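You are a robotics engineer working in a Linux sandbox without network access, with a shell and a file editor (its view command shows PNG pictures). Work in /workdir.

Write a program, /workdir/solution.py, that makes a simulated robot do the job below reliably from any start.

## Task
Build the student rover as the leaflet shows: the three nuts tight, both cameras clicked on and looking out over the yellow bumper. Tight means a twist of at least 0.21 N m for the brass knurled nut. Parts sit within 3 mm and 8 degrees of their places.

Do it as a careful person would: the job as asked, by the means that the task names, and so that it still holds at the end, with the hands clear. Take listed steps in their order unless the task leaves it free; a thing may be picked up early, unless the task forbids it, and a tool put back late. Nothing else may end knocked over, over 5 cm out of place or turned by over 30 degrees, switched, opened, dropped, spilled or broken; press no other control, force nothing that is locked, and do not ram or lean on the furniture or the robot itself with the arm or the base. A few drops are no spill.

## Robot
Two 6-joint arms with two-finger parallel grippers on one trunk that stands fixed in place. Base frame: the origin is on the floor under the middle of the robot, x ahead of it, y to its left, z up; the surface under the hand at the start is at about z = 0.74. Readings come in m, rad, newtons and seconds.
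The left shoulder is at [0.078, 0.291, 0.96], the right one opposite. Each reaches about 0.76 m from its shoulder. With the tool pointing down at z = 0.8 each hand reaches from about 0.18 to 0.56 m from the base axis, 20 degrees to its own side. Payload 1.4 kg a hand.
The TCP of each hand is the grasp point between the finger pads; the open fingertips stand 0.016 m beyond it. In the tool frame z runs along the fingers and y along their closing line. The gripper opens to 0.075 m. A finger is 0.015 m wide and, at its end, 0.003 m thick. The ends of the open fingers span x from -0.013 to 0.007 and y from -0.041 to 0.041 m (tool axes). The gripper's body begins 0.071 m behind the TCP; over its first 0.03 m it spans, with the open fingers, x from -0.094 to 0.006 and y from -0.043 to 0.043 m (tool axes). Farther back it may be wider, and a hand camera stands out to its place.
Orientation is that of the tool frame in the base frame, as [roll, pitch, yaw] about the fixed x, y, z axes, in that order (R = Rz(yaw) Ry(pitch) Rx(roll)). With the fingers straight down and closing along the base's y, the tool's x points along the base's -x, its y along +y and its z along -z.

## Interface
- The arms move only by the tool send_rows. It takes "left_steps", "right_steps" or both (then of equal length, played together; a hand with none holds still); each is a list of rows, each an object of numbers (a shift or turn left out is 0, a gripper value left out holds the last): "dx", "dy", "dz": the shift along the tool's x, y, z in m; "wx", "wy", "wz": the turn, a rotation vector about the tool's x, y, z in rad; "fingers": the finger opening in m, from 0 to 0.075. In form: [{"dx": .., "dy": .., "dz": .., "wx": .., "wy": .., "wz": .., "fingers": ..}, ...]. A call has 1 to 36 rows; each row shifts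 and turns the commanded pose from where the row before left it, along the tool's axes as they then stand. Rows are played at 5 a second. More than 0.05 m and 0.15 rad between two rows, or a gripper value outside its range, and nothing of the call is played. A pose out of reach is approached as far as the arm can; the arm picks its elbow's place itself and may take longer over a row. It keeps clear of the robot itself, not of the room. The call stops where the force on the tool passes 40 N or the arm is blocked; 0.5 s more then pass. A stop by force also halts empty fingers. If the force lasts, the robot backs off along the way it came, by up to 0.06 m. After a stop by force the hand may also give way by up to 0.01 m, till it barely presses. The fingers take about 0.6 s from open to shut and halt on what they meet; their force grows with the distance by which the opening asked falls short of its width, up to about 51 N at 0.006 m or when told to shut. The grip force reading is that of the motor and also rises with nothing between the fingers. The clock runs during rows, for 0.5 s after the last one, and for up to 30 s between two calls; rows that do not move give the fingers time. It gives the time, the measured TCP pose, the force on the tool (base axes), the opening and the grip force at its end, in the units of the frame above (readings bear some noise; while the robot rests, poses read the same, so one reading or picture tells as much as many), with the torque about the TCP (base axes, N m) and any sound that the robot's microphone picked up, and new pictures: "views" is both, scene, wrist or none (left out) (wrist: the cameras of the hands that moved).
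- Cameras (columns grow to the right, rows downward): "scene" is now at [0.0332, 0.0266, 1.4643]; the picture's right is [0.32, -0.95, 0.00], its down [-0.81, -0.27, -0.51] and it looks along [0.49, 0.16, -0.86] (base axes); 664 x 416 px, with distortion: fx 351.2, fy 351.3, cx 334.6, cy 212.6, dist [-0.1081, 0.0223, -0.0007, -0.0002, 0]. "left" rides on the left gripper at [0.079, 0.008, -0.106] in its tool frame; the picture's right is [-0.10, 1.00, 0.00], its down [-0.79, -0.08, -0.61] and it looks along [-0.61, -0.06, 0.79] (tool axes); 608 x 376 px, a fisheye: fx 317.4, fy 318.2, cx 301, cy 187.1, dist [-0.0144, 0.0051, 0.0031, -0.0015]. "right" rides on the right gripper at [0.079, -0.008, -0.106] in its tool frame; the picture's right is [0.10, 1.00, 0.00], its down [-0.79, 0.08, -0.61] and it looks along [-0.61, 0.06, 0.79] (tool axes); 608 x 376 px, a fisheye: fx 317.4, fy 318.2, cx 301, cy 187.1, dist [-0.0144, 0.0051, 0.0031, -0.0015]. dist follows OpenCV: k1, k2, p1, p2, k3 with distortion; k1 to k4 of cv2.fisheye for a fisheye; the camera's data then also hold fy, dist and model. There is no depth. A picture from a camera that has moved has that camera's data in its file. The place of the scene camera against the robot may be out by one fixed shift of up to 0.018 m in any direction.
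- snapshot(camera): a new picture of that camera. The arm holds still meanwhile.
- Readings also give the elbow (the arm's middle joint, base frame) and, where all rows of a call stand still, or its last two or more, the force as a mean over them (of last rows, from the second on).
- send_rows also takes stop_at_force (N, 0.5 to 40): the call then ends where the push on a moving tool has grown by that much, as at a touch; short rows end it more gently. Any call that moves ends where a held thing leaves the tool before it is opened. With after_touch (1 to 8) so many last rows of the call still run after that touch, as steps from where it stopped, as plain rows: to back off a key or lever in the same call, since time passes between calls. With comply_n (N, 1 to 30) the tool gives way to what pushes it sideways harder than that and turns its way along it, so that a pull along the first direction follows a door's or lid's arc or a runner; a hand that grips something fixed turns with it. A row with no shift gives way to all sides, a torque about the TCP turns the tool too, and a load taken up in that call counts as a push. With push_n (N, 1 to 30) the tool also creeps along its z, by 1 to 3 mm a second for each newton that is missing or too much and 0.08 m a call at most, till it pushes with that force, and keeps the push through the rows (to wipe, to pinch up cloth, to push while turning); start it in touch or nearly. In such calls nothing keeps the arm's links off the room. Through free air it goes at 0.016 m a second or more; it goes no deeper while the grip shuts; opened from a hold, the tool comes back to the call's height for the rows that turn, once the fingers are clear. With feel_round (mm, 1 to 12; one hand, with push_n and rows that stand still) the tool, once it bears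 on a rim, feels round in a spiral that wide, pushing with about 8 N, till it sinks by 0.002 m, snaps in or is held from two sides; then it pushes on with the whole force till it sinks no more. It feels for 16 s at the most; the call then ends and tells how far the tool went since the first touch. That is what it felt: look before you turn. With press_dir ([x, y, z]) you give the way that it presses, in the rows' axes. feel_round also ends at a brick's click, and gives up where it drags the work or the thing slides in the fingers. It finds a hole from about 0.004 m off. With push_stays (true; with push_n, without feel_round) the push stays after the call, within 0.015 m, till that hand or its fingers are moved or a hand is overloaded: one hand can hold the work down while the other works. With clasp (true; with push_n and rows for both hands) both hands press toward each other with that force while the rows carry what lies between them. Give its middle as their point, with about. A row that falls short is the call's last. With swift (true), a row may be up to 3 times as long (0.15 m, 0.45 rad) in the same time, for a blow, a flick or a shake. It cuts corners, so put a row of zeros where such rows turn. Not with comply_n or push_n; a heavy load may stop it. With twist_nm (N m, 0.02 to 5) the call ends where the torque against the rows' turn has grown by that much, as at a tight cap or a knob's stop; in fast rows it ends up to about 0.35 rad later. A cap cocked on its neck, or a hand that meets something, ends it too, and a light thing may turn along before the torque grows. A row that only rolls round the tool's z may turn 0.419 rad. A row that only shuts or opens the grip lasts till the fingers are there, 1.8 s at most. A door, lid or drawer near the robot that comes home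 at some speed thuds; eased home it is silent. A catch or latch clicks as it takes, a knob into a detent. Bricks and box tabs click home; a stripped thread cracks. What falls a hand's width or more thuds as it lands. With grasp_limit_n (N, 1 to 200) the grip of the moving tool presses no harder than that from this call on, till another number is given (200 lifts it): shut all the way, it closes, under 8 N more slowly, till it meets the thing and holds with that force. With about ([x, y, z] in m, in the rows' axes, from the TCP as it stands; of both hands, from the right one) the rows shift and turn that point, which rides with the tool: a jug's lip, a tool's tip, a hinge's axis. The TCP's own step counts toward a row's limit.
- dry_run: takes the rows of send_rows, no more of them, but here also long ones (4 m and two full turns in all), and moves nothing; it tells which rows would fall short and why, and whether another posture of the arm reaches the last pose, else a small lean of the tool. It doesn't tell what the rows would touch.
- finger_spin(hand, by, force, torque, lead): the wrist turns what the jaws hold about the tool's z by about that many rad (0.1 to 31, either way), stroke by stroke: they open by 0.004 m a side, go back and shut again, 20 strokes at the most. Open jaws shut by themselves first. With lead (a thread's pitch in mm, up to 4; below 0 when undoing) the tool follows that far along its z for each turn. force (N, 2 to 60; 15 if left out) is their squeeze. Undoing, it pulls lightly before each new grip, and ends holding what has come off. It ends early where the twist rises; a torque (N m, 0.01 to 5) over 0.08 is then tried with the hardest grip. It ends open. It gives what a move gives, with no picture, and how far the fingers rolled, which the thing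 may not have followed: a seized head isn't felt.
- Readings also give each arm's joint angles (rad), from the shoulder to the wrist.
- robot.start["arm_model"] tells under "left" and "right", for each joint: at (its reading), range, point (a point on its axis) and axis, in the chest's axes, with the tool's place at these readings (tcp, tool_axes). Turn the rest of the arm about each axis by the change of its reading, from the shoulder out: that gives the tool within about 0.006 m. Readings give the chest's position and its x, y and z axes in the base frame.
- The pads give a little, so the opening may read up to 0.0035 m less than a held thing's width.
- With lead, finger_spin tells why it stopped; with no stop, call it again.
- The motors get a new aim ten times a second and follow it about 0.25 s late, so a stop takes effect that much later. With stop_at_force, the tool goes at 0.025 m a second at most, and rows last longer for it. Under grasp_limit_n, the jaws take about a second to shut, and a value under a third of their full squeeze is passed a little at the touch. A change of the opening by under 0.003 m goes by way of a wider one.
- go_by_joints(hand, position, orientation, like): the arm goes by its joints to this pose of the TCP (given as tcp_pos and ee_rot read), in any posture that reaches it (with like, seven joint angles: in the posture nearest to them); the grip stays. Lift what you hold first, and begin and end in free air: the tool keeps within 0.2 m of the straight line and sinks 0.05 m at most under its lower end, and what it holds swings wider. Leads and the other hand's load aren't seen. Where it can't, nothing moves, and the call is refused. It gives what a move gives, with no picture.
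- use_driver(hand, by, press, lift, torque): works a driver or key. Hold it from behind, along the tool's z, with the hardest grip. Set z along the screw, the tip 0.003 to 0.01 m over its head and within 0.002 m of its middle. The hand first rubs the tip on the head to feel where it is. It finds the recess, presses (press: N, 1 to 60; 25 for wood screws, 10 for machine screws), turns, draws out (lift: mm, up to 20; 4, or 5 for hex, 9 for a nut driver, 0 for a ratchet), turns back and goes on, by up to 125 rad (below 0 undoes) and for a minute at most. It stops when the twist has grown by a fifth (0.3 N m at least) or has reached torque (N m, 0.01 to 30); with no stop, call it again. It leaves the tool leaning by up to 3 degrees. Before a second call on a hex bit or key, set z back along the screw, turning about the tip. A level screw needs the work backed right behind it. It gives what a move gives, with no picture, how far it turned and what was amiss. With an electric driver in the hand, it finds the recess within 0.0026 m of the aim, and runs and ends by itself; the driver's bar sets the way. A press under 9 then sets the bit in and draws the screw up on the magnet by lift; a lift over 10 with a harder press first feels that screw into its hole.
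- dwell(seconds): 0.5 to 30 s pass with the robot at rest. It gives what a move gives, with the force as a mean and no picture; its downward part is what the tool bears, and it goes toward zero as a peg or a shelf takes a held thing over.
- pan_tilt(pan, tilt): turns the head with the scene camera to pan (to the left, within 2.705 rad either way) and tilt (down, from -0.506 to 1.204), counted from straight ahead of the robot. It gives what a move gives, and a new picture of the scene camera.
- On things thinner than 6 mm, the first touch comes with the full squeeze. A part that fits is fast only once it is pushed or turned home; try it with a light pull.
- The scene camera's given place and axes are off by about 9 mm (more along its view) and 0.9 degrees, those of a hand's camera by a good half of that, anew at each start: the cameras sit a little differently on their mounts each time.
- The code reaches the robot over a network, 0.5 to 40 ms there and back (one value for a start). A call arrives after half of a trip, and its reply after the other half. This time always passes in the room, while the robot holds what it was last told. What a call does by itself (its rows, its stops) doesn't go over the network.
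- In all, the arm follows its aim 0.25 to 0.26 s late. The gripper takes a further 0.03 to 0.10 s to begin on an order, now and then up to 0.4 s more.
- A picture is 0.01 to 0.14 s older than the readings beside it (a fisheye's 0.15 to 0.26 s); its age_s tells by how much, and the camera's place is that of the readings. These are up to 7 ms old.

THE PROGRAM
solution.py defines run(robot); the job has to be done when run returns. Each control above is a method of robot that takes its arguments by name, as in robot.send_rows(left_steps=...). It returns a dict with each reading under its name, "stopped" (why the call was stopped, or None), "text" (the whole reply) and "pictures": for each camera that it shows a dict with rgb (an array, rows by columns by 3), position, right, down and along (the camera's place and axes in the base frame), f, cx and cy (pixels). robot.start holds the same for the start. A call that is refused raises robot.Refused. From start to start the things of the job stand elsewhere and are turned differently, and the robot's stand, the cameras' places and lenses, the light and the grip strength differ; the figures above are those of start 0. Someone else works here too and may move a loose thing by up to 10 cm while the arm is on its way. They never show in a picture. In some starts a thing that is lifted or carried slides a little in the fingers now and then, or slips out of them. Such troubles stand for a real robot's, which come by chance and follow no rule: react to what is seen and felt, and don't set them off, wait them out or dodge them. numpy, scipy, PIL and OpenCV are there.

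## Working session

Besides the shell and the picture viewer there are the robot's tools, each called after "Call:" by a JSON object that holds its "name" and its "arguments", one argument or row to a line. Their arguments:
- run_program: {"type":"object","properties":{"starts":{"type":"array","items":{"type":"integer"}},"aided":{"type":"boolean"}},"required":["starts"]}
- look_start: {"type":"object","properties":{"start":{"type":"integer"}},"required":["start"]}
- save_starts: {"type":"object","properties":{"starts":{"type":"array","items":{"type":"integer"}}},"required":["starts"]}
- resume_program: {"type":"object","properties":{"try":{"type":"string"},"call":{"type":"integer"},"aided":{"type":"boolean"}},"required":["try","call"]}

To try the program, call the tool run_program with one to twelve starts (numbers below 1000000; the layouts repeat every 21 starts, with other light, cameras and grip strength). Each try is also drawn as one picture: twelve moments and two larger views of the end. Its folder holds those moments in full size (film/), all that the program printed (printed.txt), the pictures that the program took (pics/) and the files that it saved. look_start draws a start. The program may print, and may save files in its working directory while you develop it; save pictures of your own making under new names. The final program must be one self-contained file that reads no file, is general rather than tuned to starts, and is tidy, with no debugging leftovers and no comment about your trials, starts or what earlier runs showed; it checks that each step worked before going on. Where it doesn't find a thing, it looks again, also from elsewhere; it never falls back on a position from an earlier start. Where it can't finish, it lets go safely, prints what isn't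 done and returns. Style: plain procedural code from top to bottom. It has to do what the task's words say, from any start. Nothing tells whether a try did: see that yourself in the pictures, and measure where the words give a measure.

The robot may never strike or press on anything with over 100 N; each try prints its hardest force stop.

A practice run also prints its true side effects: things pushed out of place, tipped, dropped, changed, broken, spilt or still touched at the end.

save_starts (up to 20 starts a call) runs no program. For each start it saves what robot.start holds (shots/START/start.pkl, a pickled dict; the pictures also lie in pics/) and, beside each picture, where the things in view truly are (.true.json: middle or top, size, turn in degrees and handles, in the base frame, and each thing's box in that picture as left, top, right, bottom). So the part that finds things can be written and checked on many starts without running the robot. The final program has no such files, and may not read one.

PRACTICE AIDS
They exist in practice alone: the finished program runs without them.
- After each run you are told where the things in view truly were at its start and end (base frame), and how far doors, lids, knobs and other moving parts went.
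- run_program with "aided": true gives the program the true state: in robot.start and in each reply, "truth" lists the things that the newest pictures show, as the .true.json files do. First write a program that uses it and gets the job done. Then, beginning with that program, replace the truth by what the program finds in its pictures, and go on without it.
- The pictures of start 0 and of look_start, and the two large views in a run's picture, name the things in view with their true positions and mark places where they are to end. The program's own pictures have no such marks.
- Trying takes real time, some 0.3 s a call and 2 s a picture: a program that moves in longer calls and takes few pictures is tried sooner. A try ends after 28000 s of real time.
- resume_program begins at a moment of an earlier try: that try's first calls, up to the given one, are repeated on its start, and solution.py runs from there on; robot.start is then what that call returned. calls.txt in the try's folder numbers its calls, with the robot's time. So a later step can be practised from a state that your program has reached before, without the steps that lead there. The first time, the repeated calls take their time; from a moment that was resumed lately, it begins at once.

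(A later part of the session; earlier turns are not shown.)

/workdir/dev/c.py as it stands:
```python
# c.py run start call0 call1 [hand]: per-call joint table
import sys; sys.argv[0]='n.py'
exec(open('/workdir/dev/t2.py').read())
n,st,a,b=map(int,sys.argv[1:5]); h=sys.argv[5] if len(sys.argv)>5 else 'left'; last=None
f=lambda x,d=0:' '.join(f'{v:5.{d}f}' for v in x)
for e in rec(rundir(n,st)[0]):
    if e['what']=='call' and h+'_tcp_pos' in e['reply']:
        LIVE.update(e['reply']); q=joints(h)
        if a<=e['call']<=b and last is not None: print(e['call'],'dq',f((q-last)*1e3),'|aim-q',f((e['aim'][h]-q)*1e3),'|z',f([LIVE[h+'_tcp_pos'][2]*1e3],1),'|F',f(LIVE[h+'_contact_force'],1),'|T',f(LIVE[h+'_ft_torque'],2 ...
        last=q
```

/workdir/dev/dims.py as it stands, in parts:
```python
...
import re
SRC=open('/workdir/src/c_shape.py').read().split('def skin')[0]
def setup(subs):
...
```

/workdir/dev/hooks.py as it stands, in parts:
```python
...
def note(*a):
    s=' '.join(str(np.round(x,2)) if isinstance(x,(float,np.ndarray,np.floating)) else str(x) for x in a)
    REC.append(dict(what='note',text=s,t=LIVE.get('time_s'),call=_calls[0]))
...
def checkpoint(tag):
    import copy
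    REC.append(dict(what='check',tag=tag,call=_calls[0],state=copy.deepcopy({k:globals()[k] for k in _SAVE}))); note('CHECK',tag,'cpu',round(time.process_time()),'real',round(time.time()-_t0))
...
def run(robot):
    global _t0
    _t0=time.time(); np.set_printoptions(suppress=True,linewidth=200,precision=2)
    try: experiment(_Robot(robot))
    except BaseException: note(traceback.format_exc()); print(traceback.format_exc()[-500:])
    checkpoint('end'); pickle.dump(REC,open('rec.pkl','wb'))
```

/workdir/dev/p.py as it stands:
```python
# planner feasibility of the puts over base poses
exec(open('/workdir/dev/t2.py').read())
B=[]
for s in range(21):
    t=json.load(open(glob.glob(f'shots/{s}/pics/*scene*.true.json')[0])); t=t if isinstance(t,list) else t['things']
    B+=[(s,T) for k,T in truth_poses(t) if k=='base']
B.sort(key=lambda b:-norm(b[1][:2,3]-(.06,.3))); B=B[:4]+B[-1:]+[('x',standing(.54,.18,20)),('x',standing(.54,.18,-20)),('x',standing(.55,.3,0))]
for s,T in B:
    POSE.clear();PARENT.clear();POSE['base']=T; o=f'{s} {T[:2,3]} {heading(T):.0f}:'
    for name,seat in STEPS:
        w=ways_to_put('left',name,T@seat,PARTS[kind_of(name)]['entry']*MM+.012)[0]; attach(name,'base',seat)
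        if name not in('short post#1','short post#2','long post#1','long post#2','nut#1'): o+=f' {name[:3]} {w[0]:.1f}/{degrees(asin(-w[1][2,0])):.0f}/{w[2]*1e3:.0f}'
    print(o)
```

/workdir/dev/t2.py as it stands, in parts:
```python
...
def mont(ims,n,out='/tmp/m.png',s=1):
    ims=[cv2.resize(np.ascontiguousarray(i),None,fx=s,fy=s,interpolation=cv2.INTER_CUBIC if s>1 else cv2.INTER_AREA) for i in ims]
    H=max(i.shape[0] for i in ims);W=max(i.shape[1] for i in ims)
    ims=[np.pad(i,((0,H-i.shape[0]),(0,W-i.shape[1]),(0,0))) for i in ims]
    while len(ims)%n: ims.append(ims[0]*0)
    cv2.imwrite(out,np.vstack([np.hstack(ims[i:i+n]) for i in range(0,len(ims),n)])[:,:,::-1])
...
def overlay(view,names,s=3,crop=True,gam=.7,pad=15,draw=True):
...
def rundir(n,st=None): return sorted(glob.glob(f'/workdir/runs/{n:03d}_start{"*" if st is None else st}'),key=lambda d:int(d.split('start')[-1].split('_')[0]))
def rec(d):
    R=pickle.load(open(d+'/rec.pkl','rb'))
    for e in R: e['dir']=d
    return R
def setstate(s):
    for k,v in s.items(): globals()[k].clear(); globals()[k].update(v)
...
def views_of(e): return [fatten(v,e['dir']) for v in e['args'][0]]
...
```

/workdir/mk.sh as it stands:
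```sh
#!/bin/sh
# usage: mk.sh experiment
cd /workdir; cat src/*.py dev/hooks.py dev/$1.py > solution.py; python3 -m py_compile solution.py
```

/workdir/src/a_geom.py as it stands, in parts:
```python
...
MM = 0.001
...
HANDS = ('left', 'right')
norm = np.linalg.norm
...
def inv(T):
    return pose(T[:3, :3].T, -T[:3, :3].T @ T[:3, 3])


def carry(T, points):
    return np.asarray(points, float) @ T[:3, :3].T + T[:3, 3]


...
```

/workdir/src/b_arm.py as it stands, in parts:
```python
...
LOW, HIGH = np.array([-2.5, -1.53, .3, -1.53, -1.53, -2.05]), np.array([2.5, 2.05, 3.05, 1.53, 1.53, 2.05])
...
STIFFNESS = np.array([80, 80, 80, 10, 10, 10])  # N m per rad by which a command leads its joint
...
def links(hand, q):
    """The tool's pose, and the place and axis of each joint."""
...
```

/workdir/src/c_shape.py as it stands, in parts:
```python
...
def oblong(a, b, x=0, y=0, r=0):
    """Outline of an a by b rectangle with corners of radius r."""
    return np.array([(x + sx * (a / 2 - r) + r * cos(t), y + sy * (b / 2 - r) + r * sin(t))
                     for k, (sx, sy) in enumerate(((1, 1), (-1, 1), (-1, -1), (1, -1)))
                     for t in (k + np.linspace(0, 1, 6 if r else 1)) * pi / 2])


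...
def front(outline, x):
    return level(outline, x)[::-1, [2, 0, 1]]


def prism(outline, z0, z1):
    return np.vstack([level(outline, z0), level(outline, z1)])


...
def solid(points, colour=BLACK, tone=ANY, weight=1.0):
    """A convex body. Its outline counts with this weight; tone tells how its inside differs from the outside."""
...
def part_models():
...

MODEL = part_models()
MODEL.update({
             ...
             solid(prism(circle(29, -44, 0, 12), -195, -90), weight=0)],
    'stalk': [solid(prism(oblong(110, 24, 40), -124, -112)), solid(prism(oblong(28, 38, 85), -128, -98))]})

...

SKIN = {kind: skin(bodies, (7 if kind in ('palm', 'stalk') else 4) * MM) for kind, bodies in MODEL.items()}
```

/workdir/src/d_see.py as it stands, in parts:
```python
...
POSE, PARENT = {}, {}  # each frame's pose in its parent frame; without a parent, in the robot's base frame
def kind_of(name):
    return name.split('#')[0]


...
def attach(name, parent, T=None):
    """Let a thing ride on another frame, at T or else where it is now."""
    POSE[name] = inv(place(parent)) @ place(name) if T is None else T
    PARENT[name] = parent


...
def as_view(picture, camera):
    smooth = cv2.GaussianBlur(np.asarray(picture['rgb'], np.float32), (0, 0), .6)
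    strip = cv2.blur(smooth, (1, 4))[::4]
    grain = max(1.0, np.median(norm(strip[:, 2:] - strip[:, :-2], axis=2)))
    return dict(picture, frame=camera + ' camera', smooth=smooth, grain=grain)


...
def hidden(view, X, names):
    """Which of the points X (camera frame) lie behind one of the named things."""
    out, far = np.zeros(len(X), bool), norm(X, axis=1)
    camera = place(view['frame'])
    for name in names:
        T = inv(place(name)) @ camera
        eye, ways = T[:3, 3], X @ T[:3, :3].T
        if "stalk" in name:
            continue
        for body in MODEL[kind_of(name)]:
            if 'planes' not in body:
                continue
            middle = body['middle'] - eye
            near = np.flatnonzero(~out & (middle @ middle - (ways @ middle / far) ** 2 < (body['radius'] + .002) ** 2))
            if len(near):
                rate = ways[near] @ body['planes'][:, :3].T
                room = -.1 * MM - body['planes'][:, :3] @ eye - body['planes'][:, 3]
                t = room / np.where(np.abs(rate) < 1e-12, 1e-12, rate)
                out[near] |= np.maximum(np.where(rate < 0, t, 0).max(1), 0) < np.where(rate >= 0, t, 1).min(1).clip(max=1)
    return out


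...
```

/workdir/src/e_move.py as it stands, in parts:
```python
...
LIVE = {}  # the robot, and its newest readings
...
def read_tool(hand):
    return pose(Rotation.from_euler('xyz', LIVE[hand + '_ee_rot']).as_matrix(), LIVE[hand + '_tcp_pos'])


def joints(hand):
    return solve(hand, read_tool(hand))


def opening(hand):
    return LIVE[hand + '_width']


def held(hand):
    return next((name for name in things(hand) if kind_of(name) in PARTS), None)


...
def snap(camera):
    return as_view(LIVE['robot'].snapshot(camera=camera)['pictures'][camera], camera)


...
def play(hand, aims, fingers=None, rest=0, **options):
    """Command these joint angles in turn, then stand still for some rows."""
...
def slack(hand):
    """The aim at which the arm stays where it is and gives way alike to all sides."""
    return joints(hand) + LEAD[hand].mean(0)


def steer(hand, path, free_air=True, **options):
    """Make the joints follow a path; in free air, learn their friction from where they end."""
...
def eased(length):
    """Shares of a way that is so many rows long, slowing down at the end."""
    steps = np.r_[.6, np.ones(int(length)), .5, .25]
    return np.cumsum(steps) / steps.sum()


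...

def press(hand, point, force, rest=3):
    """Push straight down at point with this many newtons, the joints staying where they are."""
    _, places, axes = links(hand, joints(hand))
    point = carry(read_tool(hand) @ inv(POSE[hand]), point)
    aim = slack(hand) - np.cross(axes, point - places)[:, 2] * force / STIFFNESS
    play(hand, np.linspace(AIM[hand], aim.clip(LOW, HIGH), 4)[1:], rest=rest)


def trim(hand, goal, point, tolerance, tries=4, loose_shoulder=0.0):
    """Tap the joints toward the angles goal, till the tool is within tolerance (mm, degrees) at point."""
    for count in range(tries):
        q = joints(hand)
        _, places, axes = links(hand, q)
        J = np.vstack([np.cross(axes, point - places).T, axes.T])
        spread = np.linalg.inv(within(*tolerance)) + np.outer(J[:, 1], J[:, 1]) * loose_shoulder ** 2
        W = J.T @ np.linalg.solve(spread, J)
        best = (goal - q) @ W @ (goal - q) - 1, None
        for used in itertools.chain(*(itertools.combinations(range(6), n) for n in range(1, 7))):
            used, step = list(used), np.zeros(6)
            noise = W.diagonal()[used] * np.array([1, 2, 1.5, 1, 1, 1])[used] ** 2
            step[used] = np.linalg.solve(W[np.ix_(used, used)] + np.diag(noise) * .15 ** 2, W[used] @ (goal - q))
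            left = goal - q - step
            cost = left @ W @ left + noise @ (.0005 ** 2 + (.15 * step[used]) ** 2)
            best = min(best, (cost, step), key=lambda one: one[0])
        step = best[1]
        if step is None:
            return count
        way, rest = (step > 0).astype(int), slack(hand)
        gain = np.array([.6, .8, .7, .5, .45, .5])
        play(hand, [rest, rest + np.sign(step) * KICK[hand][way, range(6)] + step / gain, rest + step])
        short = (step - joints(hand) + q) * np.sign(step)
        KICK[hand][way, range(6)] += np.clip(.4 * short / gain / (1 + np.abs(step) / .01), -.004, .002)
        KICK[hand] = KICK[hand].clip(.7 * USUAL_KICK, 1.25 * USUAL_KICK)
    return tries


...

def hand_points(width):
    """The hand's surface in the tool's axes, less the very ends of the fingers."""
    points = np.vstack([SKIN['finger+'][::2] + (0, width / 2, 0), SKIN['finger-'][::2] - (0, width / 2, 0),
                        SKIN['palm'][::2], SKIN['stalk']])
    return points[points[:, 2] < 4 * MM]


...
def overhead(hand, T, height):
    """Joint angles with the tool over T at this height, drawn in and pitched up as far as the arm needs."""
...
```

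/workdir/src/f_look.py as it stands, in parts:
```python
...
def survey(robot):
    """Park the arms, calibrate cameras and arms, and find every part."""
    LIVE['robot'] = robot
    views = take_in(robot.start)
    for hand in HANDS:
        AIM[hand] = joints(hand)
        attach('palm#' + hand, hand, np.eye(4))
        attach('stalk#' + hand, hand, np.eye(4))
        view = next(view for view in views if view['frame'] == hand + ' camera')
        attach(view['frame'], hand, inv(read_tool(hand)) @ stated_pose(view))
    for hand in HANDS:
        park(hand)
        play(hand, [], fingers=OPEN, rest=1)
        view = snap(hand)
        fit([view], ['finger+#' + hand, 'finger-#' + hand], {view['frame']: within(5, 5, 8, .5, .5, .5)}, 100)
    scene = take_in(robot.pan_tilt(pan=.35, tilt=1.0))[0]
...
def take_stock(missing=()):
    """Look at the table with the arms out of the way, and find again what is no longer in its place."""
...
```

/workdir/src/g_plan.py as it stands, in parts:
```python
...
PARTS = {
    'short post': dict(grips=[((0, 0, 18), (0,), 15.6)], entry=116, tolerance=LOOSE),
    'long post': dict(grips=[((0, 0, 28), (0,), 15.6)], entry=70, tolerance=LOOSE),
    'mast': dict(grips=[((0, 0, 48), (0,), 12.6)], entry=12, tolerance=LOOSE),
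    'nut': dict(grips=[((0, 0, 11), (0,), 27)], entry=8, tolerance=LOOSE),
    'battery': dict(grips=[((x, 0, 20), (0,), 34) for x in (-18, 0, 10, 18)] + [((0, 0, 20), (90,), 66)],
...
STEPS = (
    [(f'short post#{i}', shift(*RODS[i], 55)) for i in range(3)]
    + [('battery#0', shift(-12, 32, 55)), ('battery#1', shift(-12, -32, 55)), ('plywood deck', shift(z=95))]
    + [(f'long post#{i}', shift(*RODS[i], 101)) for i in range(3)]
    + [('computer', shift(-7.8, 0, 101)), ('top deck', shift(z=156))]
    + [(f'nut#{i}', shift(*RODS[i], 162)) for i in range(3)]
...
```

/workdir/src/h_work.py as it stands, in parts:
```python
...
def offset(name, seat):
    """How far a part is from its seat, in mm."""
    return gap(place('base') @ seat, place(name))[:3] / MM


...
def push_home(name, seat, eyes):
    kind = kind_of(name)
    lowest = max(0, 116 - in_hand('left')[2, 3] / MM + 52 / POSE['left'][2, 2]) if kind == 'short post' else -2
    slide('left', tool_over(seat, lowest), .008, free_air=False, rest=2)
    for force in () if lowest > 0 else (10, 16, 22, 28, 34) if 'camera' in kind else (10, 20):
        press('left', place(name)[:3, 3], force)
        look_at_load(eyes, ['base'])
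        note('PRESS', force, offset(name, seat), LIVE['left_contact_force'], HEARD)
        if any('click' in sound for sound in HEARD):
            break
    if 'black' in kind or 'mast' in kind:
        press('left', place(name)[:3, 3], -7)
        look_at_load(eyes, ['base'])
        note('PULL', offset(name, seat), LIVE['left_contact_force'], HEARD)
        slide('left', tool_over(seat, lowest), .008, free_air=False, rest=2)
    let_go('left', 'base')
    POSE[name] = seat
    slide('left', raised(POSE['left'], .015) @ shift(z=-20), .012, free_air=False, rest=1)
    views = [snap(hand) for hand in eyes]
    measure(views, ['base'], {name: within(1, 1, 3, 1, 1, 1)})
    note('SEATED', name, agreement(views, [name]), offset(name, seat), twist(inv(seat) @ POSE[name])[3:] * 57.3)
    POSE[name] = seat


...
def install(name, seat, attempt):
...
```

```bash
cd /workdir; python3 - <<'E'
s=open('dev/hooks.py').read()
s=s.replace("note(traceback.format_exc()); print(traceback.format_exc()[-500:])","note('CRASH',[(f.name,f.lineno) for f in traceback.extract_tb(err.__traceback__)][2:],repr(err))").replace("except BaseException:","except BaseException as err:")
open('dev/hooks.py','w').write(s)
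s=open('src/c_shape.py').read()
s=s.replace("""    'stalk': [solid(prism(oblong(110, 24, 40), -124, -112)), solid(prism(oblong(28, 38, 85), -128, -98))]})""","""    'left stalk': stalk_model(1), 'right stalk': stalk_model(-1)})""")
s=s.replace("MODEL = part_models()",'''def stalk_model(side):
    """A hand's camera and the bar that carries it."""
    bar = np.vstack([front(oblong(11, 11, y * side, z), x) for x, y, z in ((-15, 2, -120), (85, 8.5, -115))])
    return [solid(bar), solid(prism(oblong(28, 23, 85, 8.5 * side), -128, -99))]


MODEL = part_models()''').replace("(7 if kind in ('palm', 'stalk') else 4)","(7 if kind == 'palm' else 4)")
open('src/c_shape.py','w').write(s)
import re
for f in ('e_move','g_plan'):
    s=open(f'src/{f}.py').read()
    s=s.replace("hand_points(","hand_points(hand, ").replace("SKIN['stalk']","SKIN[hand + ' stalk'][::2]")
    open(f'src/{f}.py','w').write(s)
s=open('src/f_look.py').read()
s=s.replace("attach('stalk#' + hand, hand","attach(hand + ' stalk', hand")
open('src/f_look.py','w').write(s)
s=open('src/d_see.py').read()
s=s.replace('''        if "stalk" in name:
''','''        if name == view['frame'].replace('camera', 'stalk'):
''')
open('src/d_see.py','w').write(s)
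E
cat > /tmp/e.py <<'E'
exec(open('/workdir/dev/t2.py').read())
ims=[]
R=[e for e in rec(rundir(13,3)[0]) if e['what']=='measure' and len(e['args'][0])>1]
for e in (R[1],R[-1],R[-2]):
    setstate(e['after']); attach('left stalk','left',np.eye(4)); v=views_of(e)[1]
    ims.append(overlay(v,['left stalk'],3,carry(POSE['left'],(.04,0,-.1)),pad=70))
e=[e for e in rec(rundir(17,9)[0]) if e['what']=='check'][0]; setstate(e['state'])
f='runs/017_start9/pics/000_scene.png'; v=as_view(dict(json.load(open(f[:-3]+'json')),rgb=cv2.imread(f)[...,::-1]),'scene')
ims.append(cv2.resize(cv2.imread('runs/015_start9/film/07_76s.png')[240:380,340:480,::-1],None,fx=3,fy=3,interpolation=2)*2)
mont(ims,4)
E
python3 /tmp/e.py;  python3 dev/c.py 17 6 253 266; python3 dev/n.py 17 6 . 250 266;  python3 dev/n.py 17 13 . 250 295
```

```text
253 dq     0     0     0     0     0     0 |aim-q     2    -2    -2     2     0    -2 |z 951.8 |F  -2.1  -0.1  -0.4 |T -0.01 -0.02 -0.02 w  14.8 
255 dq    -0    19    30   -35    -0    -0 |aim-q     1    22    12   -15     1    -0 |z 935.8 |F  -0.2   0.4   2.8 |T  0.00  0.09  0.03 w  14.8 
257 dq     3    58   166  -238     7    -7 |aim-q     4    23    16   -18    10    -9 |z 876.5 |F   0.5  -0.1   5.0 |T  0.12  0.15 -0.01 w  14.8 
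258 dq    -1     2     0     4    -0    -1 |aim-q     2    53    42   104     3    -2 |z 874.8 |F   1.6   0.0   9.7 |T  0.02  0.05  0.07 w  14.8 
260 dq    -1     3     3     9     1    -0 |aim-q     3   111    81   205     5    -7 |z 871.7 |F  -0.7  -0.4  18.4 |T  0.03 -0.05 -0.02 w  14.8 
262 dq    -1    -6    -4   -12    -2     3 |aim-q     3     4     4    11     2    -3 |z 876.9 |F   1.2   0.2   2.0 |T -0.01  0.00 -0.02 w  14.8 
263 dq     0     0    -0     1    -1    -1 |aim-q     2     4     4    10     3    -2 |z 876.8 |F   0.6   0.0   1.3 |T -0.01 -0.04  0.01 w  27.9 
264 dq     3   -77    -9    94     1     1 |aim-q    -0   -29   -14    12    -0    -1 |z 904.7 |F   0.2  -0.4  -4.0 |T -0.02 -0.04  0.00 w  27.9 
266 dq  -441   654  -784    44   -61   -76 |aim-q     3    27    13   -21    -8    -7 |z 833.7 |F   1.3  -0.6   3.4 |T  0.06  0.10 -0.06 w  74.7 
251 load 0.76 0.71 96.5 [-0.3 -0.1 0.2 -1.7 0.0 0.8]
251 hover 2 [-0.1 0.1 4.8] [0.3 -0.5 -0.6]
254 load 0.78 0.7 92.0 [-0.4 -0.1 0.3 -2.0 -1.0 0.9]
254 hover 3 [0.8 0.0 5.2] [0.3 -0.8 -0.5]
256 load 0.78 0.7 146.5 [-0.3 -0.1 0.3 -1.2 6.5 0.3]
256 ENGAGE long post#0 [-0.4 0.2 -10.2] [-0.2, 0.4, 2.8]
259 load 0.74 0.78 602.5 [-0.1 -0.0 0.1 -3.3 3.6 1.9]
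259 PRESS 10 [0.6 -0.0 0.1] [1.6, 0.0, 9.7] []
261 load 0.73 0.77 602.0 [-0.0 -0.0 -0.0 -4.3 -0.6 2.6]
261 PRESS 20 [0.6 -0.0 0.0] [-0.7, -0.4, 18.4] []
265 WIDE left [6.5 -1.3 1.9 5.5 21.4 -1.8]
265 SEATED long post#0 0.69 [-0.3 0.1 0.9] [0.0 0.0 0.0]
265 CHECK put long post#0 cpu 44 real 537
265 PLAN long post#1 1.12 40.0 15.6 -30.51 -1.03
251 pick look plywood deck 0.76 [-0.0 -1.4 0.3 -3.7 -4.0 -2.9]
256 at grip [0.2 0.1 -0.2 2.2 -4.0 2.2 ]
259 gripped 2.1 57.8 0.74 [0.1 -0.3 0.4 -7.5 -2.0 -9.4 ]
260 CHECK picked plywood deck cpu 41 real 491
260 insert 1.09
263 load 0.74 0.54 274.0 [-0.0 0.0 0.0 13.1 0.8 0.4]
263 hover 0 [-3.0 -0.7 13.5] [-0.8 0.8 -0.0]
269 load 0.74 0.56 263.0 [0.0 0.0 -0.0 13.9 -2.1 0.3]
269 hover 1 [0.3 -1.0 3.3 ] [-0.5 -0.7 -0.0]
272 load 0.75 0.53 270.5 [0.0 0.0 -0.0 14.5 -2.2 0.3]
272 hover 2 [-0.3 -0.4 3.2] [-0.2 -0.7 0.0]
275 load 0.74 0.52 274.5 [0.0 0.0 -0.0 15.4 -2.4 0.5]
275 hover 3 [-0.9 0.1 3.3] [-0.1 -0.6 -0.1]
280 load 0.75 0.56 274.5 [0.0 0.0 -0.0 16.1 -2.3 0.5]
280 hover 4 [-0.2 -0.1 1.1] [-0.4 -0.7 -0.1]
284 load 0.74 0.5 262.5 [0.0 0.0 -0.0 15.6 -2.5 0.5]
284 hover 5 [0.7 -0.1 4.6] [-0.4 -1.1 0.0]
286 load 0.76 0.62 279.0 [-0. 0.0 -0.0 15.2 -3.5 0.2]
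286 ENGAGE plywood deck [-0.9 0.3 -18.8 ] [0.0, -1.0, 2.2]
289 load 0.76 0.74 145.0 [-0.0 0.0 -0.0 9.5 -4.8 0.1]
289 PRESS 10 [-0.6 0.3 -0.4] [-1.1, -0.8, 8.1] []
291 load 0.75 0.72 144.0 [-0. 0.0 -0.0 2.8 -12.2 3. ]
291 PRESS 20 [-0.7 0.2 -0.6] [-3.4, 1.9, 18.0] []
295 SEATED plywood deck 0.76 [-0.1 0.0 2.7] [0.0 -0.2 0.7]
295 CHECK put plywood deck cpu 45 real 554
295 PLAN long post#0 0.98 35.0 15.6 -29.91 -5.01
```

View /tmp/m.png

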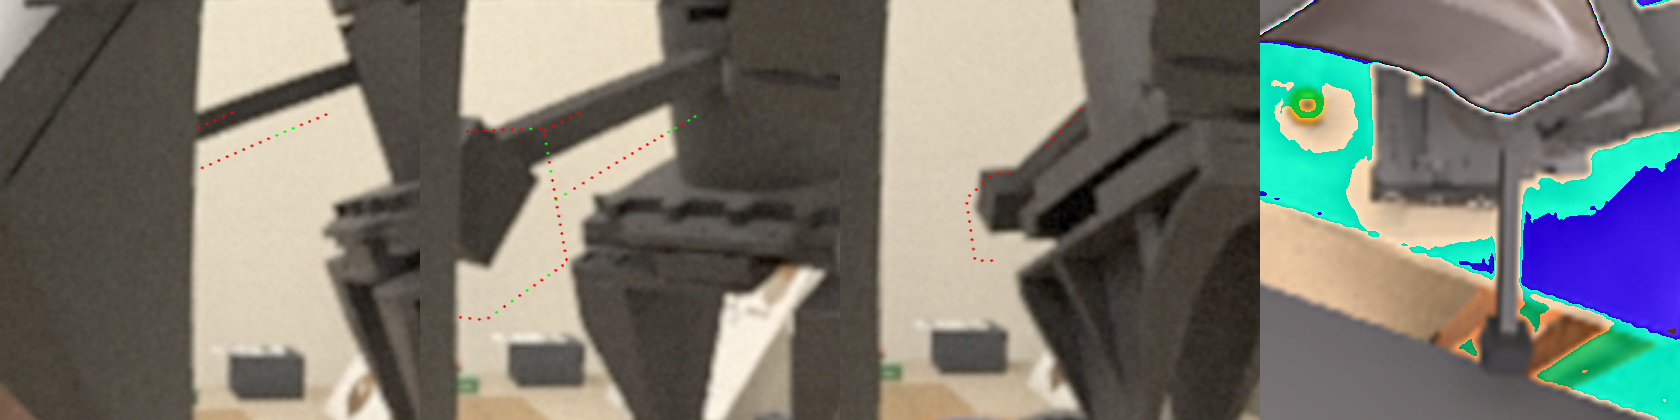

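```bash
cd /workdir; python3 - <<'E'
s=open('src/e_move.py').read()
a=s.index('def press('); b=s.index('def trim(')
s=s[:a]+'''def press(hand, point, force):
    """Push down at point with this many newtons for a moment, the joints staying where they are."""
    _, places, axes = links(hand, joints(hand))
    point = carry(read_tool(hand) @ inv(POSE[hand]), point)
    aim = slack(hand) - np.cross(axes, point - places)[:, 2] * force / STIFFNESS
    ramp = list(np.linspace(slack(hand), aim.clip(LOW, HIGH), 4))
    try:
        play(hand, ramp[1:] + ramp[-1:] + ramp[::-1], rest=2)
    except Trouble:
        note('press stop', LIVE['stopped'])
        if 'blocked' not in str(LIVE['stopped']):
            raise


'''+s[b:]
open('src/e_move.py','w').write(s)
s=open('src/h_work.py').read()
s=s.replace("if 'camera' in kind else (10, 20):","if 'camera' in kind else (10, 20) if kind in ('mast', 'crossbar') else (8,):")
s+='''

def recover(name, seat, trouble):
    """After a mishap, free the hands and see again where things are."""
    missing = []
    for hand in HANDS:
        load = held(hand)
        play(hand, [slack(hand)], rest=5)
        if load and ('left the tool' in str(trouble) or opening(hand) < .0008):
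            attach(load, None)
            missing.append(load)
            note('DROPPED', load, POSE[load][:3, 3] * 1e3, offset(load, seat))
            snap(hand)
        rise = .025
        if not held(hand):
            play(hand, [], fingers=opening(hand) + .013, rest=2)
        elif norm(offset(load, seat)[:2]) < 8:
            rise = max(.01, (PARTS[kind_of(name)]['entry'] + 12 - offset(load, seat)[2]) * MM)
        if POSE[hand][2, 3] < 1.08:
            steer(hand, [overhead(hand, POSE[hand], POSE[hand][2, 3] + rise * s) for s in eased(rise / .01)], free_air=False)
    take_stock(missing)
'''
open('src/h_work.py','w').write(s)
E
cat > dev/x1.py <<'E'
def experiment(robot):
    survey(robot); checkpoint('survey')
    for name,seat in STEPS:
        for attempt in range(3):
            try:
                install(name,seat,attempt); break
            except Trouble as t:
                note('TROUBLE',name,t,[f.name for f in traceback.extract_tb(t.__traceback__)][2:])
                if attempt==2 or ('nut' in name and norm(offset(name,seat))<10): raise
                recover(name,seat,t)
E
./mk.sh x1; python3 dev/p.py | cut -c1-90
```

```text
13 [0.52 0.23] -4: sho 0.4/25/16 bat 2.6/5/66 bat 2.5/0/66 ply 4.4/15/3 lon 0.5/30/16 com 
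19 [0.51 0.23] 11: sho 0.4/25/16 bat 2.5/5/66 bat 3.0/30/66 ply 1.9/35/55 lon 0.4/25/16 co
9 [0.51 0.22] 18: sho 0.5/25/16 bat 2.5/5/66 bat 3.0/30/66 ply 1.6/25/55 lon 0.4/25/16 com
8 [0.49 0.19] 0: sho 0.4/25/16 bat 2.5/5/66 bat 2.9/0/66 ply 1.9/15/55 lon 0.4/25/16 com 0
14 [0.45 0.2 ] 2: sho 0.2/15/16 bat 2.5/5/66 bat 2.9/0/66 ply 1.6/15/55 lon 0.3/20/16 com 
x [0.54 0.18] 20: sho 0.7/30/16 bat 2.5/5/66 bat 3.0/30/66 ply 1.6/30/55 lon 0.7/30/16 com
x [0.54 0.18] -20: sho 0.7/35/16 bat 2.7/0/66 bat 2.6/0/66 ply 4.5/25/3 lon 0.7/35/16 com 
x [0.55 0.3 ] 0: sho 0.5/30/16 bat 2.7/0/66 bat 2.5/0/66 ply 4.5/20/3 lon 0.7/35/16 com 1.
```

Call:
{"name": "run_program", "arguments": {
  "starts": [18,23,24,25,26,28,30,31],
  "aided": true
}}

```text
start 18: the program ran to its end; ended at 1625 s after 863 calls; force stops 0; side effects: none; picture: runs/018_start18/film.png
truly, at the start (base frame, m): round drive base middle [0.481, 0.209, 0.826], turned -93.0 degrees; blue battery pack middle [0.461, 0.043, 0.755], turned -87.0 degrees; blue battery pack middle [0.44, -0.015, 0.755], turned -93.0 degrees; short black post middle [0.534, 0.02, 0.774], turned -90.0 degrees; long silver post middle [0.586, 0.02, 0.782], turned -90.0 degrees; short black post middle [0.534, -0.03, 0.774], turned -90.0 degrees; long silver post middle [0.586, -0.03, 0.782], turned -90.0 degrees; short black post middle [0.534, -0.08, 0.774], turned -90.0 degrees; long silver post middle [0.586, -0.08, 0.782], turned -90.0 degrees; plywood deck middle [0.341, 0.463, 0.748], turned -94.0 degrees; mini computer middle [0.458, -0.123, 0.754], turned -112.0 degrees; black top deck middle [0.531, 0.455, 0.75], turned -82.0 degrees; mast rod middle [0.534, -0.13, 0.789], turned -90.0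 degrees; mast rod middle [0.586, -0.13, 0.789], turned -90.0 degrees; red crossbar middle [0.32, 0.278, 0.751], turned -110.0 degrees; brass knurled nut middle [0.377, 0.041, 0.748], turned 174.0 degrees
truly, at the end (base frame, m): round drive base middle [0.505, 0.232, 0.826], turned -56.0 degrees; short black post middle [0.438, 0.278, 0.815], turned -16.0 degrees; long silver post middle [0.438, 0.278, 0.868], turned -26.0 degrees; long silver post middle [0.522, 0.154, 0.868], turned -45.0 degrees; plywood deck middle [0.508, 0.235, 0.843], turned -56.0 degrees; black top deck middle [0.507, 0.235, 0.906], turned -56.0 degrees; mast rod middle [0.534, -0.13, 0.789], turned -90.0 degrees; mast rod middle [0.586, -0.13, 0.789], turned -90.0 degrees; red crossbar middle [0.32, 0.278, 0.751], turned -110.0 degrees; brass knurled nut middle [0.553, 0.265, 0.91], turned -149.0 degrees; brass knurled nut middle [0.438, 0.278, 0.91], turned -149.0 degrees; brass knurled nut middle [0.317, -0.065, 0.754], turned 134.0 degrees; stereo camera middle [0.293, 0.022, 0.753], turned -111.0 degrees; white mast camera middle [0.317, 0.164, 0.757], turned -54.0 degrees; yellow cover plate middle [0.44, -0.325, 0.747], turned -90.0 degrees; black roller middle [0.32, -0.384, 0.756], turned -90.0 degrees

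start 23: the program ran to its end; ended at 1902 s after 1155 calls; force stops 0; side effects: none; picture: runs/018_start23/film.png
truly, at the start (base frame, m): round drive base middle [0.488, 0.23, 0.826], turned -80.0 degrees; blue battery pack middle [0.458, 0.058, 0.755], turned -88.0 degrees; blue battery pack middle [0.457, -0.011, 0.755], turned -82.0 degrees; short black post middle [0.534, 0.02, 0.774], turned -90.0 degrees; long silver post middle [0.586, 0.02, 0.782], turned -90.0 degrees; short black post middle [0.534, -0.03, 0.774], turned -90.0 degrees; long silver post middle [0.586, -0.03, 0.782], turned -90.0 degrees; short black post middle [0.534, -0.08, 0.774], turned -90.0 degrees; long silver post middle [0.586, -0.08, 0.782], turned -90.0 degrees; plywood deck middle [0.366, 0.512, 0.748], turned -94.0 degrees; mini computer middle [0.421, -0.145, 0.754], turned -101.0 degrees; black top deck middle [0.533, 0.495, 0.75], turned -87.0 degrees; mast rod middle [0.534, -0.13, 0.789], turned -90.0 degrees; mast rod middle [0.586, -0.13, 0.789], turned -90.0 degrees; red crossbar middle [0.296, 0.245, 0.751], turned -111.0 degrees; brass knurled nut middle [0.362, 0.032, 0.748], turned 179.0 degrees
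truly, at the end (base frame, m): round drive base middle [0.488, 0.23, 0.826], turned -80.0 degrees; long silver post middle [0.445, 0.298, 0.868], turned -62.0 degrees; long silver post middle [0.471, 0.15, 0.868], turned -70.0 degrees; plywood deck middle [0.492, 0.231, 0.843], turned -80.0 degrees; black top deck middle [0.493, 0.23, 0.906], turned -80.0 degrees; mast rod middle [0.51, 0.193, 0.951], turned -60.0 degrees; mast rod middle [0.496, 0.271, 0.951], turned -49.0 degrees; red crossbar middle [0.503, 0.232, 0.997], turned -80.0 degrees; brass knurled nut middle [0.545, 0.24, 0.91], turned -162.0 degrees; brass knurled nut middle [0.445, 0.298, 0.91], turned -166.0 degrees; brass knurled nut middle [0.472, 0.151, 0.91], turned -117.0 degrees; stereo camera middle [0.445, 0.222, 0.916], turned 100.0 degrees; white mast camera middle [0.503, 0.232, 1.017], turned -79.0 degrees; leaflet middle [0.782, 0.289, 0.873], turned -80.0 degrees; yellow cover plate middle [0.44, -0.325, 0.747], turned -90.0 degrees; black roller middle [0.32, -0.384, 0.756], turned -90.0 degrees

start 24: the program ran to its end; ended at 2009 s after 1181 calls; force stops 0; side effects: none; picture: runs/018_start24/film.png
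truly, at the start (base frame, m): round drive base middle [0.483, 0.23, 0.826], turned -98.0 degrees; blue battery pack middle [0.462, 0.056, 0.755], turned -105.0 degrees; blue battery pack middle [0.441, -0.004, 0.755], turned -91.0 degrees; short black post middle [0.534, 0.02, 0.774], turned -90.0 degrees; long silver post middle [0.586, 0.02, 0.782], turned -90.0 degrees; short black post middle [0.534, -0.03, 0.774], turned -90.0 degrees; long silver post middle [0.586, -0.03, 0.782], turned -90.0 degrees; short black post middle [0.534, -0.08, 0.774], turned -90.0 degrees; long silver post middle [0.586, -0.08, 0.782], turned -90.0 degrees; plywood deck middle [0.354, 0.489, 0.748], turned -88.0 degrees; mini computer middle [0.462, -0.101, 0.754], turned -84.0 degrees; black top deck middle [0.539, 0.475, 0.75], turned -90.0 degrees; mast rod middle [0.534, -0.13, 0.789], turned -90.0 degrees; mast rod middle [0.586, -0.13, 0.789], turned -90.0 degrees; red crossbar middle [0.299, 0.262, 0.751], turned -70.0 degrees; brass knurled nut middle [0.383, 0.068, 0.748], turned 159.0 degrees
truly, at the end (base frame, m): round drive base middle [0.483, 0.229, 0.826], turned -98.0 degrees; short black post middle [0.443, 0.16, 0.815], turned -69.0 degrees; long silver post middle [0.443, 0.16, 0.868], turned -68.0 degrees; plywood deck middle [0.486, 0.229, 0.843], turned -98.0 degrees; black top deck middle [0.486, 0.229, 0.906], turned -98.0 degrees; mast rod middle [0.49, 0.189, 0.951], turned -68.0 degrees; mast rod middle [0.502, 0.268, 0.951], turned -57.0 degrees; red crossbar middle [0.497, 0.229, 0.997], turned -98.0 degrees; brass knurled nut middle [0.54, 0.221, 0.91], turned 108.0 degrees; brass knurled nut middle [0.463, 0.308, 0.91], turned -143.0 degrees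; brass knurled nut middle [0.443, 0.159, 0.91], turned -158.0 degrees; stereo camera middle [0.438, 0.236, 0.916], turned 82.0 degrees; white mast camera middle [0.497, 0.229, 1.017], turned -99.0 degrees; leaflet middle [0.743, 0.232, 0.873], turned -96.0 degrees; yellow cover plate middle [0.44, -0.325, 0.747], turned -90.0 degrees; black roller middle [0.32, -0.384, 0.756], turned -90.0 degrees

start 25: the program ran to its end; ended at 1902 s after 1159 calls; force stops 0; side effects: none; picture: runs/018_start25/film.png
truly, at the start (base frame, m): round drive base middle [0.485, 0.219, 0.826], turned -97.0 degrees; blue battery pack middle [0.462, 0.041, 0.755], turned -96.0 degrees; blue battery pack middle [0.433, -0.018, 0.755], turned -91.0 degrees; short black post middle [0.534, 0.02, 0.774], turned -90.0 degrees; long silver post middle [0.586, 0.02, 0.782], turned -90.0 degrees; short black post middle [0.534, -0.03, 0.774], turned -90.0 degrees; long silver post middle [0.586, -0.03, 0.782], turned -90.0 degrees; short black post middle [0.534, -0.08, 0.774], turned -90.0 degrees; long silver post middle [0.586, -0.08, 0.782], turned -90.0 degrees; plywood deck middle [0.339, 0.501, 0.748], turned -93.0 degrees; mini computer middle [0.454, -0.101, 0.754], turned -83.0 degrees; black top deck middle [0.538, 0.455, 0.75], turned -88.0 degrees; mast rod middle [0.534, -0.13, 0.789], turned -90.0 degrees; mast rod middle [0.586, -0.13, 0.789], turned -90.0 degrees; red crossbar middle [0.306, 0.251, 0.751], turned -79.0 degrees; brass knurled nut middle [0.353, 0.044, 0.748], turned 166.0 degrees
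truly, at the end (base frame, m): round drive base middle [0.485, 0.219, 0.826], turned -97.0 degrees; long silver post middle [0.446, 0.149, 0.868], turned -68.0 degrees; plywood deck middle [0.489, 0.218, 0.843], turned -98.0 degrees; black top deck middle [0.489, 0.218, 0.906], turned -97.0 degrees; mast rod middle [0.494, 0.177, 0.951], turned -67.0 degrees; mast rod middle [0.504, 0.257, 0.951], turned -56.0 degrees; red crossbar middle [0.5, 0.217, 0.997], turned -97.0 degrees; brass knurled nut middle [0.543, 0.212, 0.91], turned 158.0 degrees; brass knurled nut middle [0.446, 0.148, 0.91], turned -175.0 degrees; brass knurled nut middle [0.464, 0.297, 0.91], turned -146.0 degrees; stereo camera middle [0.441, 0.224, 0.916], turned 82.0 degrees; white mast camera middle [0.5, 0.217, 1.017], turned -97.0 degrees; yellow cover plate middle [0.44, -0.325, 0.747], turned -90.0 degrees; black roller middle [0.32, -0.384, 0.756], turned -90.0 degrees; black roller middle [0.32, -0.43, 0.756], turned -90.0 degrees; red spoke plate middle [0.545, -0.47, 0.747], turned -90.0 degrees

start 26: the program ran to its end; ended at 964 s after 632 calls; force stops 0; side effects: none; picture: runs/018_start26/film.png
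truly, at the start (base frame, m): round drive base middle [0.479, 0.215, 0.826], turned -73.0 degrees; blue battery pack middle [0.434, 0.045, 0.755], turned -89.0 degrees; blue battery pack middle [0.452, -0.027, 0.755], turned -97.0 degrees; short black post middle [0.534, 0.02, 0.774], turned -90.0 degrees; long silver post middle [0.586, 0.02, 0.782], turned -90.0 degrees; short black post middle [0.534, -0.03, 0.774], turned -90.0 degrees; long silver post middle [0.586, -0.03, 0.782], turned -90.0 degrees; short black post middle [0.534, -0.08, 0.774], turned -90.0 degrees; long silver post middle [0.586, -0.08, 0.782], turned -90.0 degrees; plywood deck middle [0.335, 0.472, 0.748], turned -91.0 degrees; mini computer middle [0.469, -0.119, 0.754], turned -93.0 degrees; black top deck middle [0.532, 0.483, 0.75], turned -90.0 degrees; mast rod middle [0.534, -0.13, 0.789], turned -90.0 degrees; mast rod middle [0.586, -0.13, 0.789], turned -90.0 degrees; red crossbar middle [0.306, 0.224, 0.751], turned -92.0 degrees; brass knurled nut middle [0.356, 0.044, 0.748], turned -145.0 degrees
truly, at the end (base frame, m): round drive base middle [0.48, 0.215, 0.826], turned -73.0 degrees; long silver post middle [0.43, 0.279, 0.868], turned -54.0 degrees; long silver post middle [0.472, 0.135, 0.868], turned -74.0 degrees; plywood deck middle [0.484, 0.216, 0.843], turned -74.0 degrees; black top deck middle [0.483, 0.216, 0.906], turned -74.0 degrees; mast rod middle [0.534, -0.13, 0.789], turned -90.0 degrees; mast rod middle [0.586, -0.13, 0.789], turned -90.0 degrees; red crossbar middle [0.306, 0.224, 0.751], turned -92.0 degrees; brass knurled nut middle [0.356, 0.044, 0.748], turned -145.0 degrees; brass knurled nut middle [0.346, -0.02, 0.748], turned -180.0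 degrees; brass knurled nut middle [0.535, 0.232, 0.91], turned -163.0 degrees; stereo camera middle [0.296, -0.05, 0.753], turned -102.0 degrees; white mast camera middle [0.301, 0.112, 0.757], turned -74.0 degrees; leaflet middle [0.755, 0.329, 0.873], turned -95.0 degrees; yellow cover plate middle [0.44, -0.325, 0.747], turned -90.0 degrees; black roller middle [0.32, -0.384, 0.756], turned -90.0 degrees

start 28: the program ran to its end; ended at 1679 s after 917 calls; force stops 0; side effects: none; picture: runs/018_start28/film.png
truly, at the start (base frame, m): round drive base middle [0.461, 0.236, 0.826], turned -85.0 degrees; blue battery pack middle [0.432, 0.069, 0.755], turned -96.0 degrees; blue battery pack middle [0.456, -0.027, 0.755], turned -104.0 degrees; short black post middle [0.534, 0.02, 0.774], turned -90.0 degrees; long silver post middle [0.586, 0.02, 0.782], turned -90.0 degrees; short black post middle [0.534, -0.03, 0.774], turned -90.0 degrees; long silver post middle [0.586, -0.03, 0.782], turned -90.0 degrees; short black post middle [0.534, -0.08, 0.774], turned -90.0 degrees; long silver post middle [0.586, -0.08, 0.782], turned -90.0 degrees; plywood deck middle [0.363, 0.497, 0.748], turned -84.0 degrees; mini computer middle [0.467, -0.135, 0.754], turned -95.0 degrees; black top deck middle [0.546, 0.476, 0.75], turned -79.0 degrees; mast rod middle [0.534, -0.13, 0.789], turned -90.0 degrees; mast rod middle [0.586, -0.13, 0.789], turned -90.0 degrees; red crossbar middle [0.297, 0.291, 0.751], turned -107.0 degrees; brass knurled nut middle [0.339, 0.069, 0.748], turned 161.0 degrees
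truly, at the end (base frame, m): round drive base middle [0.461, 0.236, 0.826], turned -85.0 degrees; long silver post middle [0.438, 0.159, 0.868], turned -74.0 degrees; plywood deck middle [0.465, 0.236, 0.843], turned -85.0 degrees; black top deck middle [0.464, 0.237, 0.906], turned -85.0 degrees; mast rod middle [0.534, -0.13, 0.789], turned -90.0 degrees; mast rod middle [0.586, -0.13, 0.789], turned -90.0 degrees; red crossbar middle [0.297, 0.291, 0.751], turned -107.0 degrees; brass knurled nut middle [0.582, 0.484, 0.748], turned -3.0 degrees; brass knurled nut middle [0.518, 0.241, 0.91], turned -136.0 degrees; brass knurled nut middle [0.424, 0.308, 0.91], turned -172.0 degrees; stereo camera middle [0.309, -0.017, 0.753], turned -70.0 degrees; white mast camera middle [0.291, 0.166, 0.757], turned -61.0 degrees; yellow cover plate middle [0.44, -0.325, 0.747], turned -90.0 degrees; black roller middle [0.32, -0.384, 0.756], turned -90.0 degrees; black roller middle [0.32, -0.43, 0.756], turned -90.0 degrees; red spoke plate middle [0.545, -0.47, 0.747], turned -90.0 degrees

start 30: the program ran to its end; ended at 2054 s after 1236 calls; force stops 0; side effects: none; picture: runs/018_start30/film.png
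truly, at the start (base frame, m): round drive base middle [0.508, 0.216, 0.826], turned -72.0 degrees; blue battery pack middle [0.438, 0.037, 0.755], turned -96.0 degrees; blue battery pack middle [0.449, -0.021, 0.755], turned -97.0 degrees; short black post middle [0.534, 0.02, 0.774], turned -90.0 degrees; long silver post middle [0.586, 0.02, 0.782], turned -90.0 degrees; short black post middle [0.534, -0.03, 0.774], turned -90.0 degrees; long silver post middle [0.586, -0.03, 0.782], turned -90.0 degrees; short black post middle [0.534, -0.08, 0.774], turned -90.0 degrees; long silver post middle [0.586, -0.08, 0.782], turned -90.0 degrees; plywood deck middle [0.356, 0.523, 0.748], turned -86.0 degrees; mini computer middle [0.428, -0.146, 0.754], turned -100.0 degrees; black top deck middle [0.541, 0.486, 0.75], turned -95.0 degrees; mast rod middle [0.534, -0.13, 0.789], turned -90.0 degrees; mast rod middle [0.586, -0.13, 0.789], turned -90.0 degrees; red crossbar middle [0.314, 0.299, 0.751], turned -104.0 degrees; brass knurled nut middle [0.316, 0.074, 0.748], turned 175.0 degrees
truly, at the end (base frame, m): round drive base middle [0.508, 0.216, 0.826], turned -72.0 degrees; long silver post middle [0.457, 0.278, 0.868], turned -62.0 degrees; long silver post middle [0.503, 0.135, 0.868], turned -72.0 degrees; plywood deck middle [0.512, 0.217, 0.843], turned -72.0 degrees; mini computer middle [0.501, 0.214, 0.855], turned -72.0 degrees; black top deck middle [0.513, 0.217, 0.906], turned -72.0 degrees; mast rod middle [0.535, 0.182, 0.951], turned -51.0 degrees; mast rod middle [0.51, 0.259, 0.951], turned -66.0 degrees; red crossbar middle [0.523, 0.22, 0.997], turned -73.0 degrees; brass knurled nut middle [0.503, 0.135, 0.91], turned 166.0 degrees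; brass knurled nut middle [0.564, 0.233, 0.91], turned 77.0 degrees; brass knurled nut middle [0.457, 0.278, 0.91], turned -136.0 degrees; stereo camera middle [0.467, 0.202, 0.915], turned 108.0 degrees; white mast camera middle [0.523, 0.22, 1.017], turned -73.0 degrees; leaflet middle [0.796, 0.255, 0.873], turned -89.0 degrees; yellow cover plate middle [0.44, -0.325, 0.747], turned -90.0 degrees

start 31: the program ran to its end; ended at 1703 s after 936 calls; force stops 0; side effects: rt upper is still touched; picture: runs/018_start31/film.png
truly, at the start (base frame, m): round drive base middle [0.463, 0.196, 0.826], turned -94.0 degrees; blue battery pack middle [0.442, 0.043, 0.755], turned -90.0 degrees; blue battery pack middle [0.453, -0.021, 0.755], turned -99.0 degrees; short black post middle [0.534, 0.02, 0.774], turned -90.0 degrees; long silver post middle [0.586, 0.02, 0.782], turned -90.0 degrees; short black post middle [0.534, -0.03, 0.774], turned -90.0 degrees; long silver post middle [0.586, -0.03, 0.782], turned -90.0 degrees; short black post middle [0.534, -0.08, 0.774], turned -90.0 degrees; long silver post middle [0.586, -0.08, 0.782], turned -90.0 degrees; plywood deck middle [0.354, 0.446, 0.748], turned -91.0 degrees; mini computer middle [0.422, -0.111, 0.754], turned -86.0 degrees; black top deck middle [0.526, 0.519, 0.75], turned -92.0 degrees; mast rod middle [0.534, -0.13, 0.789], turned -90.0 degrees; mast rod middle [0.586, -0.13, 0.789], turned -90.0 degrees; red crossbar middle [0.297, 0.267, 0.751], turned -71.0 degrees; brass knurled nut middle [0.308, 0.033, 0.748], turned 156.0 degrees
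truly, at the end (base frame, m): round drive base middle [0.463, 0.196, 0.826], turned -94.0 degrees; short black post middle [0.428, 0.123, 0.815], turned -74.0 degrees; long silver post middle [0.428, 0.123, 0.868], turned -84.0 degrees; plywood deck middle [0.467, 0.196, 0.843], turned -94.0 degrees; black top deck middle [0.467, 0.196, 0.906], turned -94.0 degrees; mast rod middle [0.534, -0.13, 0.789], turned -90.0 degrees; mast rod middle [0.586, -0.13, 0.789], turned -90.0 degrees; red crossbar middle [0.297, 0.267, 0.751], turned -71.0 degrees; brass knurled nut middle [0.438, 0.273, 0.91], turned 112.0 degrees; brass knurled nut middle [0.521, 0.193, 0.91], turned -172.0 degrees; brass knurled nut middle [0.423, 0.14, 0.911], turned 79.0 degrees; stereo camera middle [0.318, -0.068, 0.753], turned -89.0 degrees; white mast camera middle [0.286, 0.159, 0.757], turned -80.0 degrees; leaflet middle [0.737, 0.191, 0.873], turned -85.0 degrees; yellow cover plate middle [0.44, -0.325, 0.747], turned -90.0 degrees; black roller middle [0.32, -0.384, 0.756], turned -90.0 degrees
```

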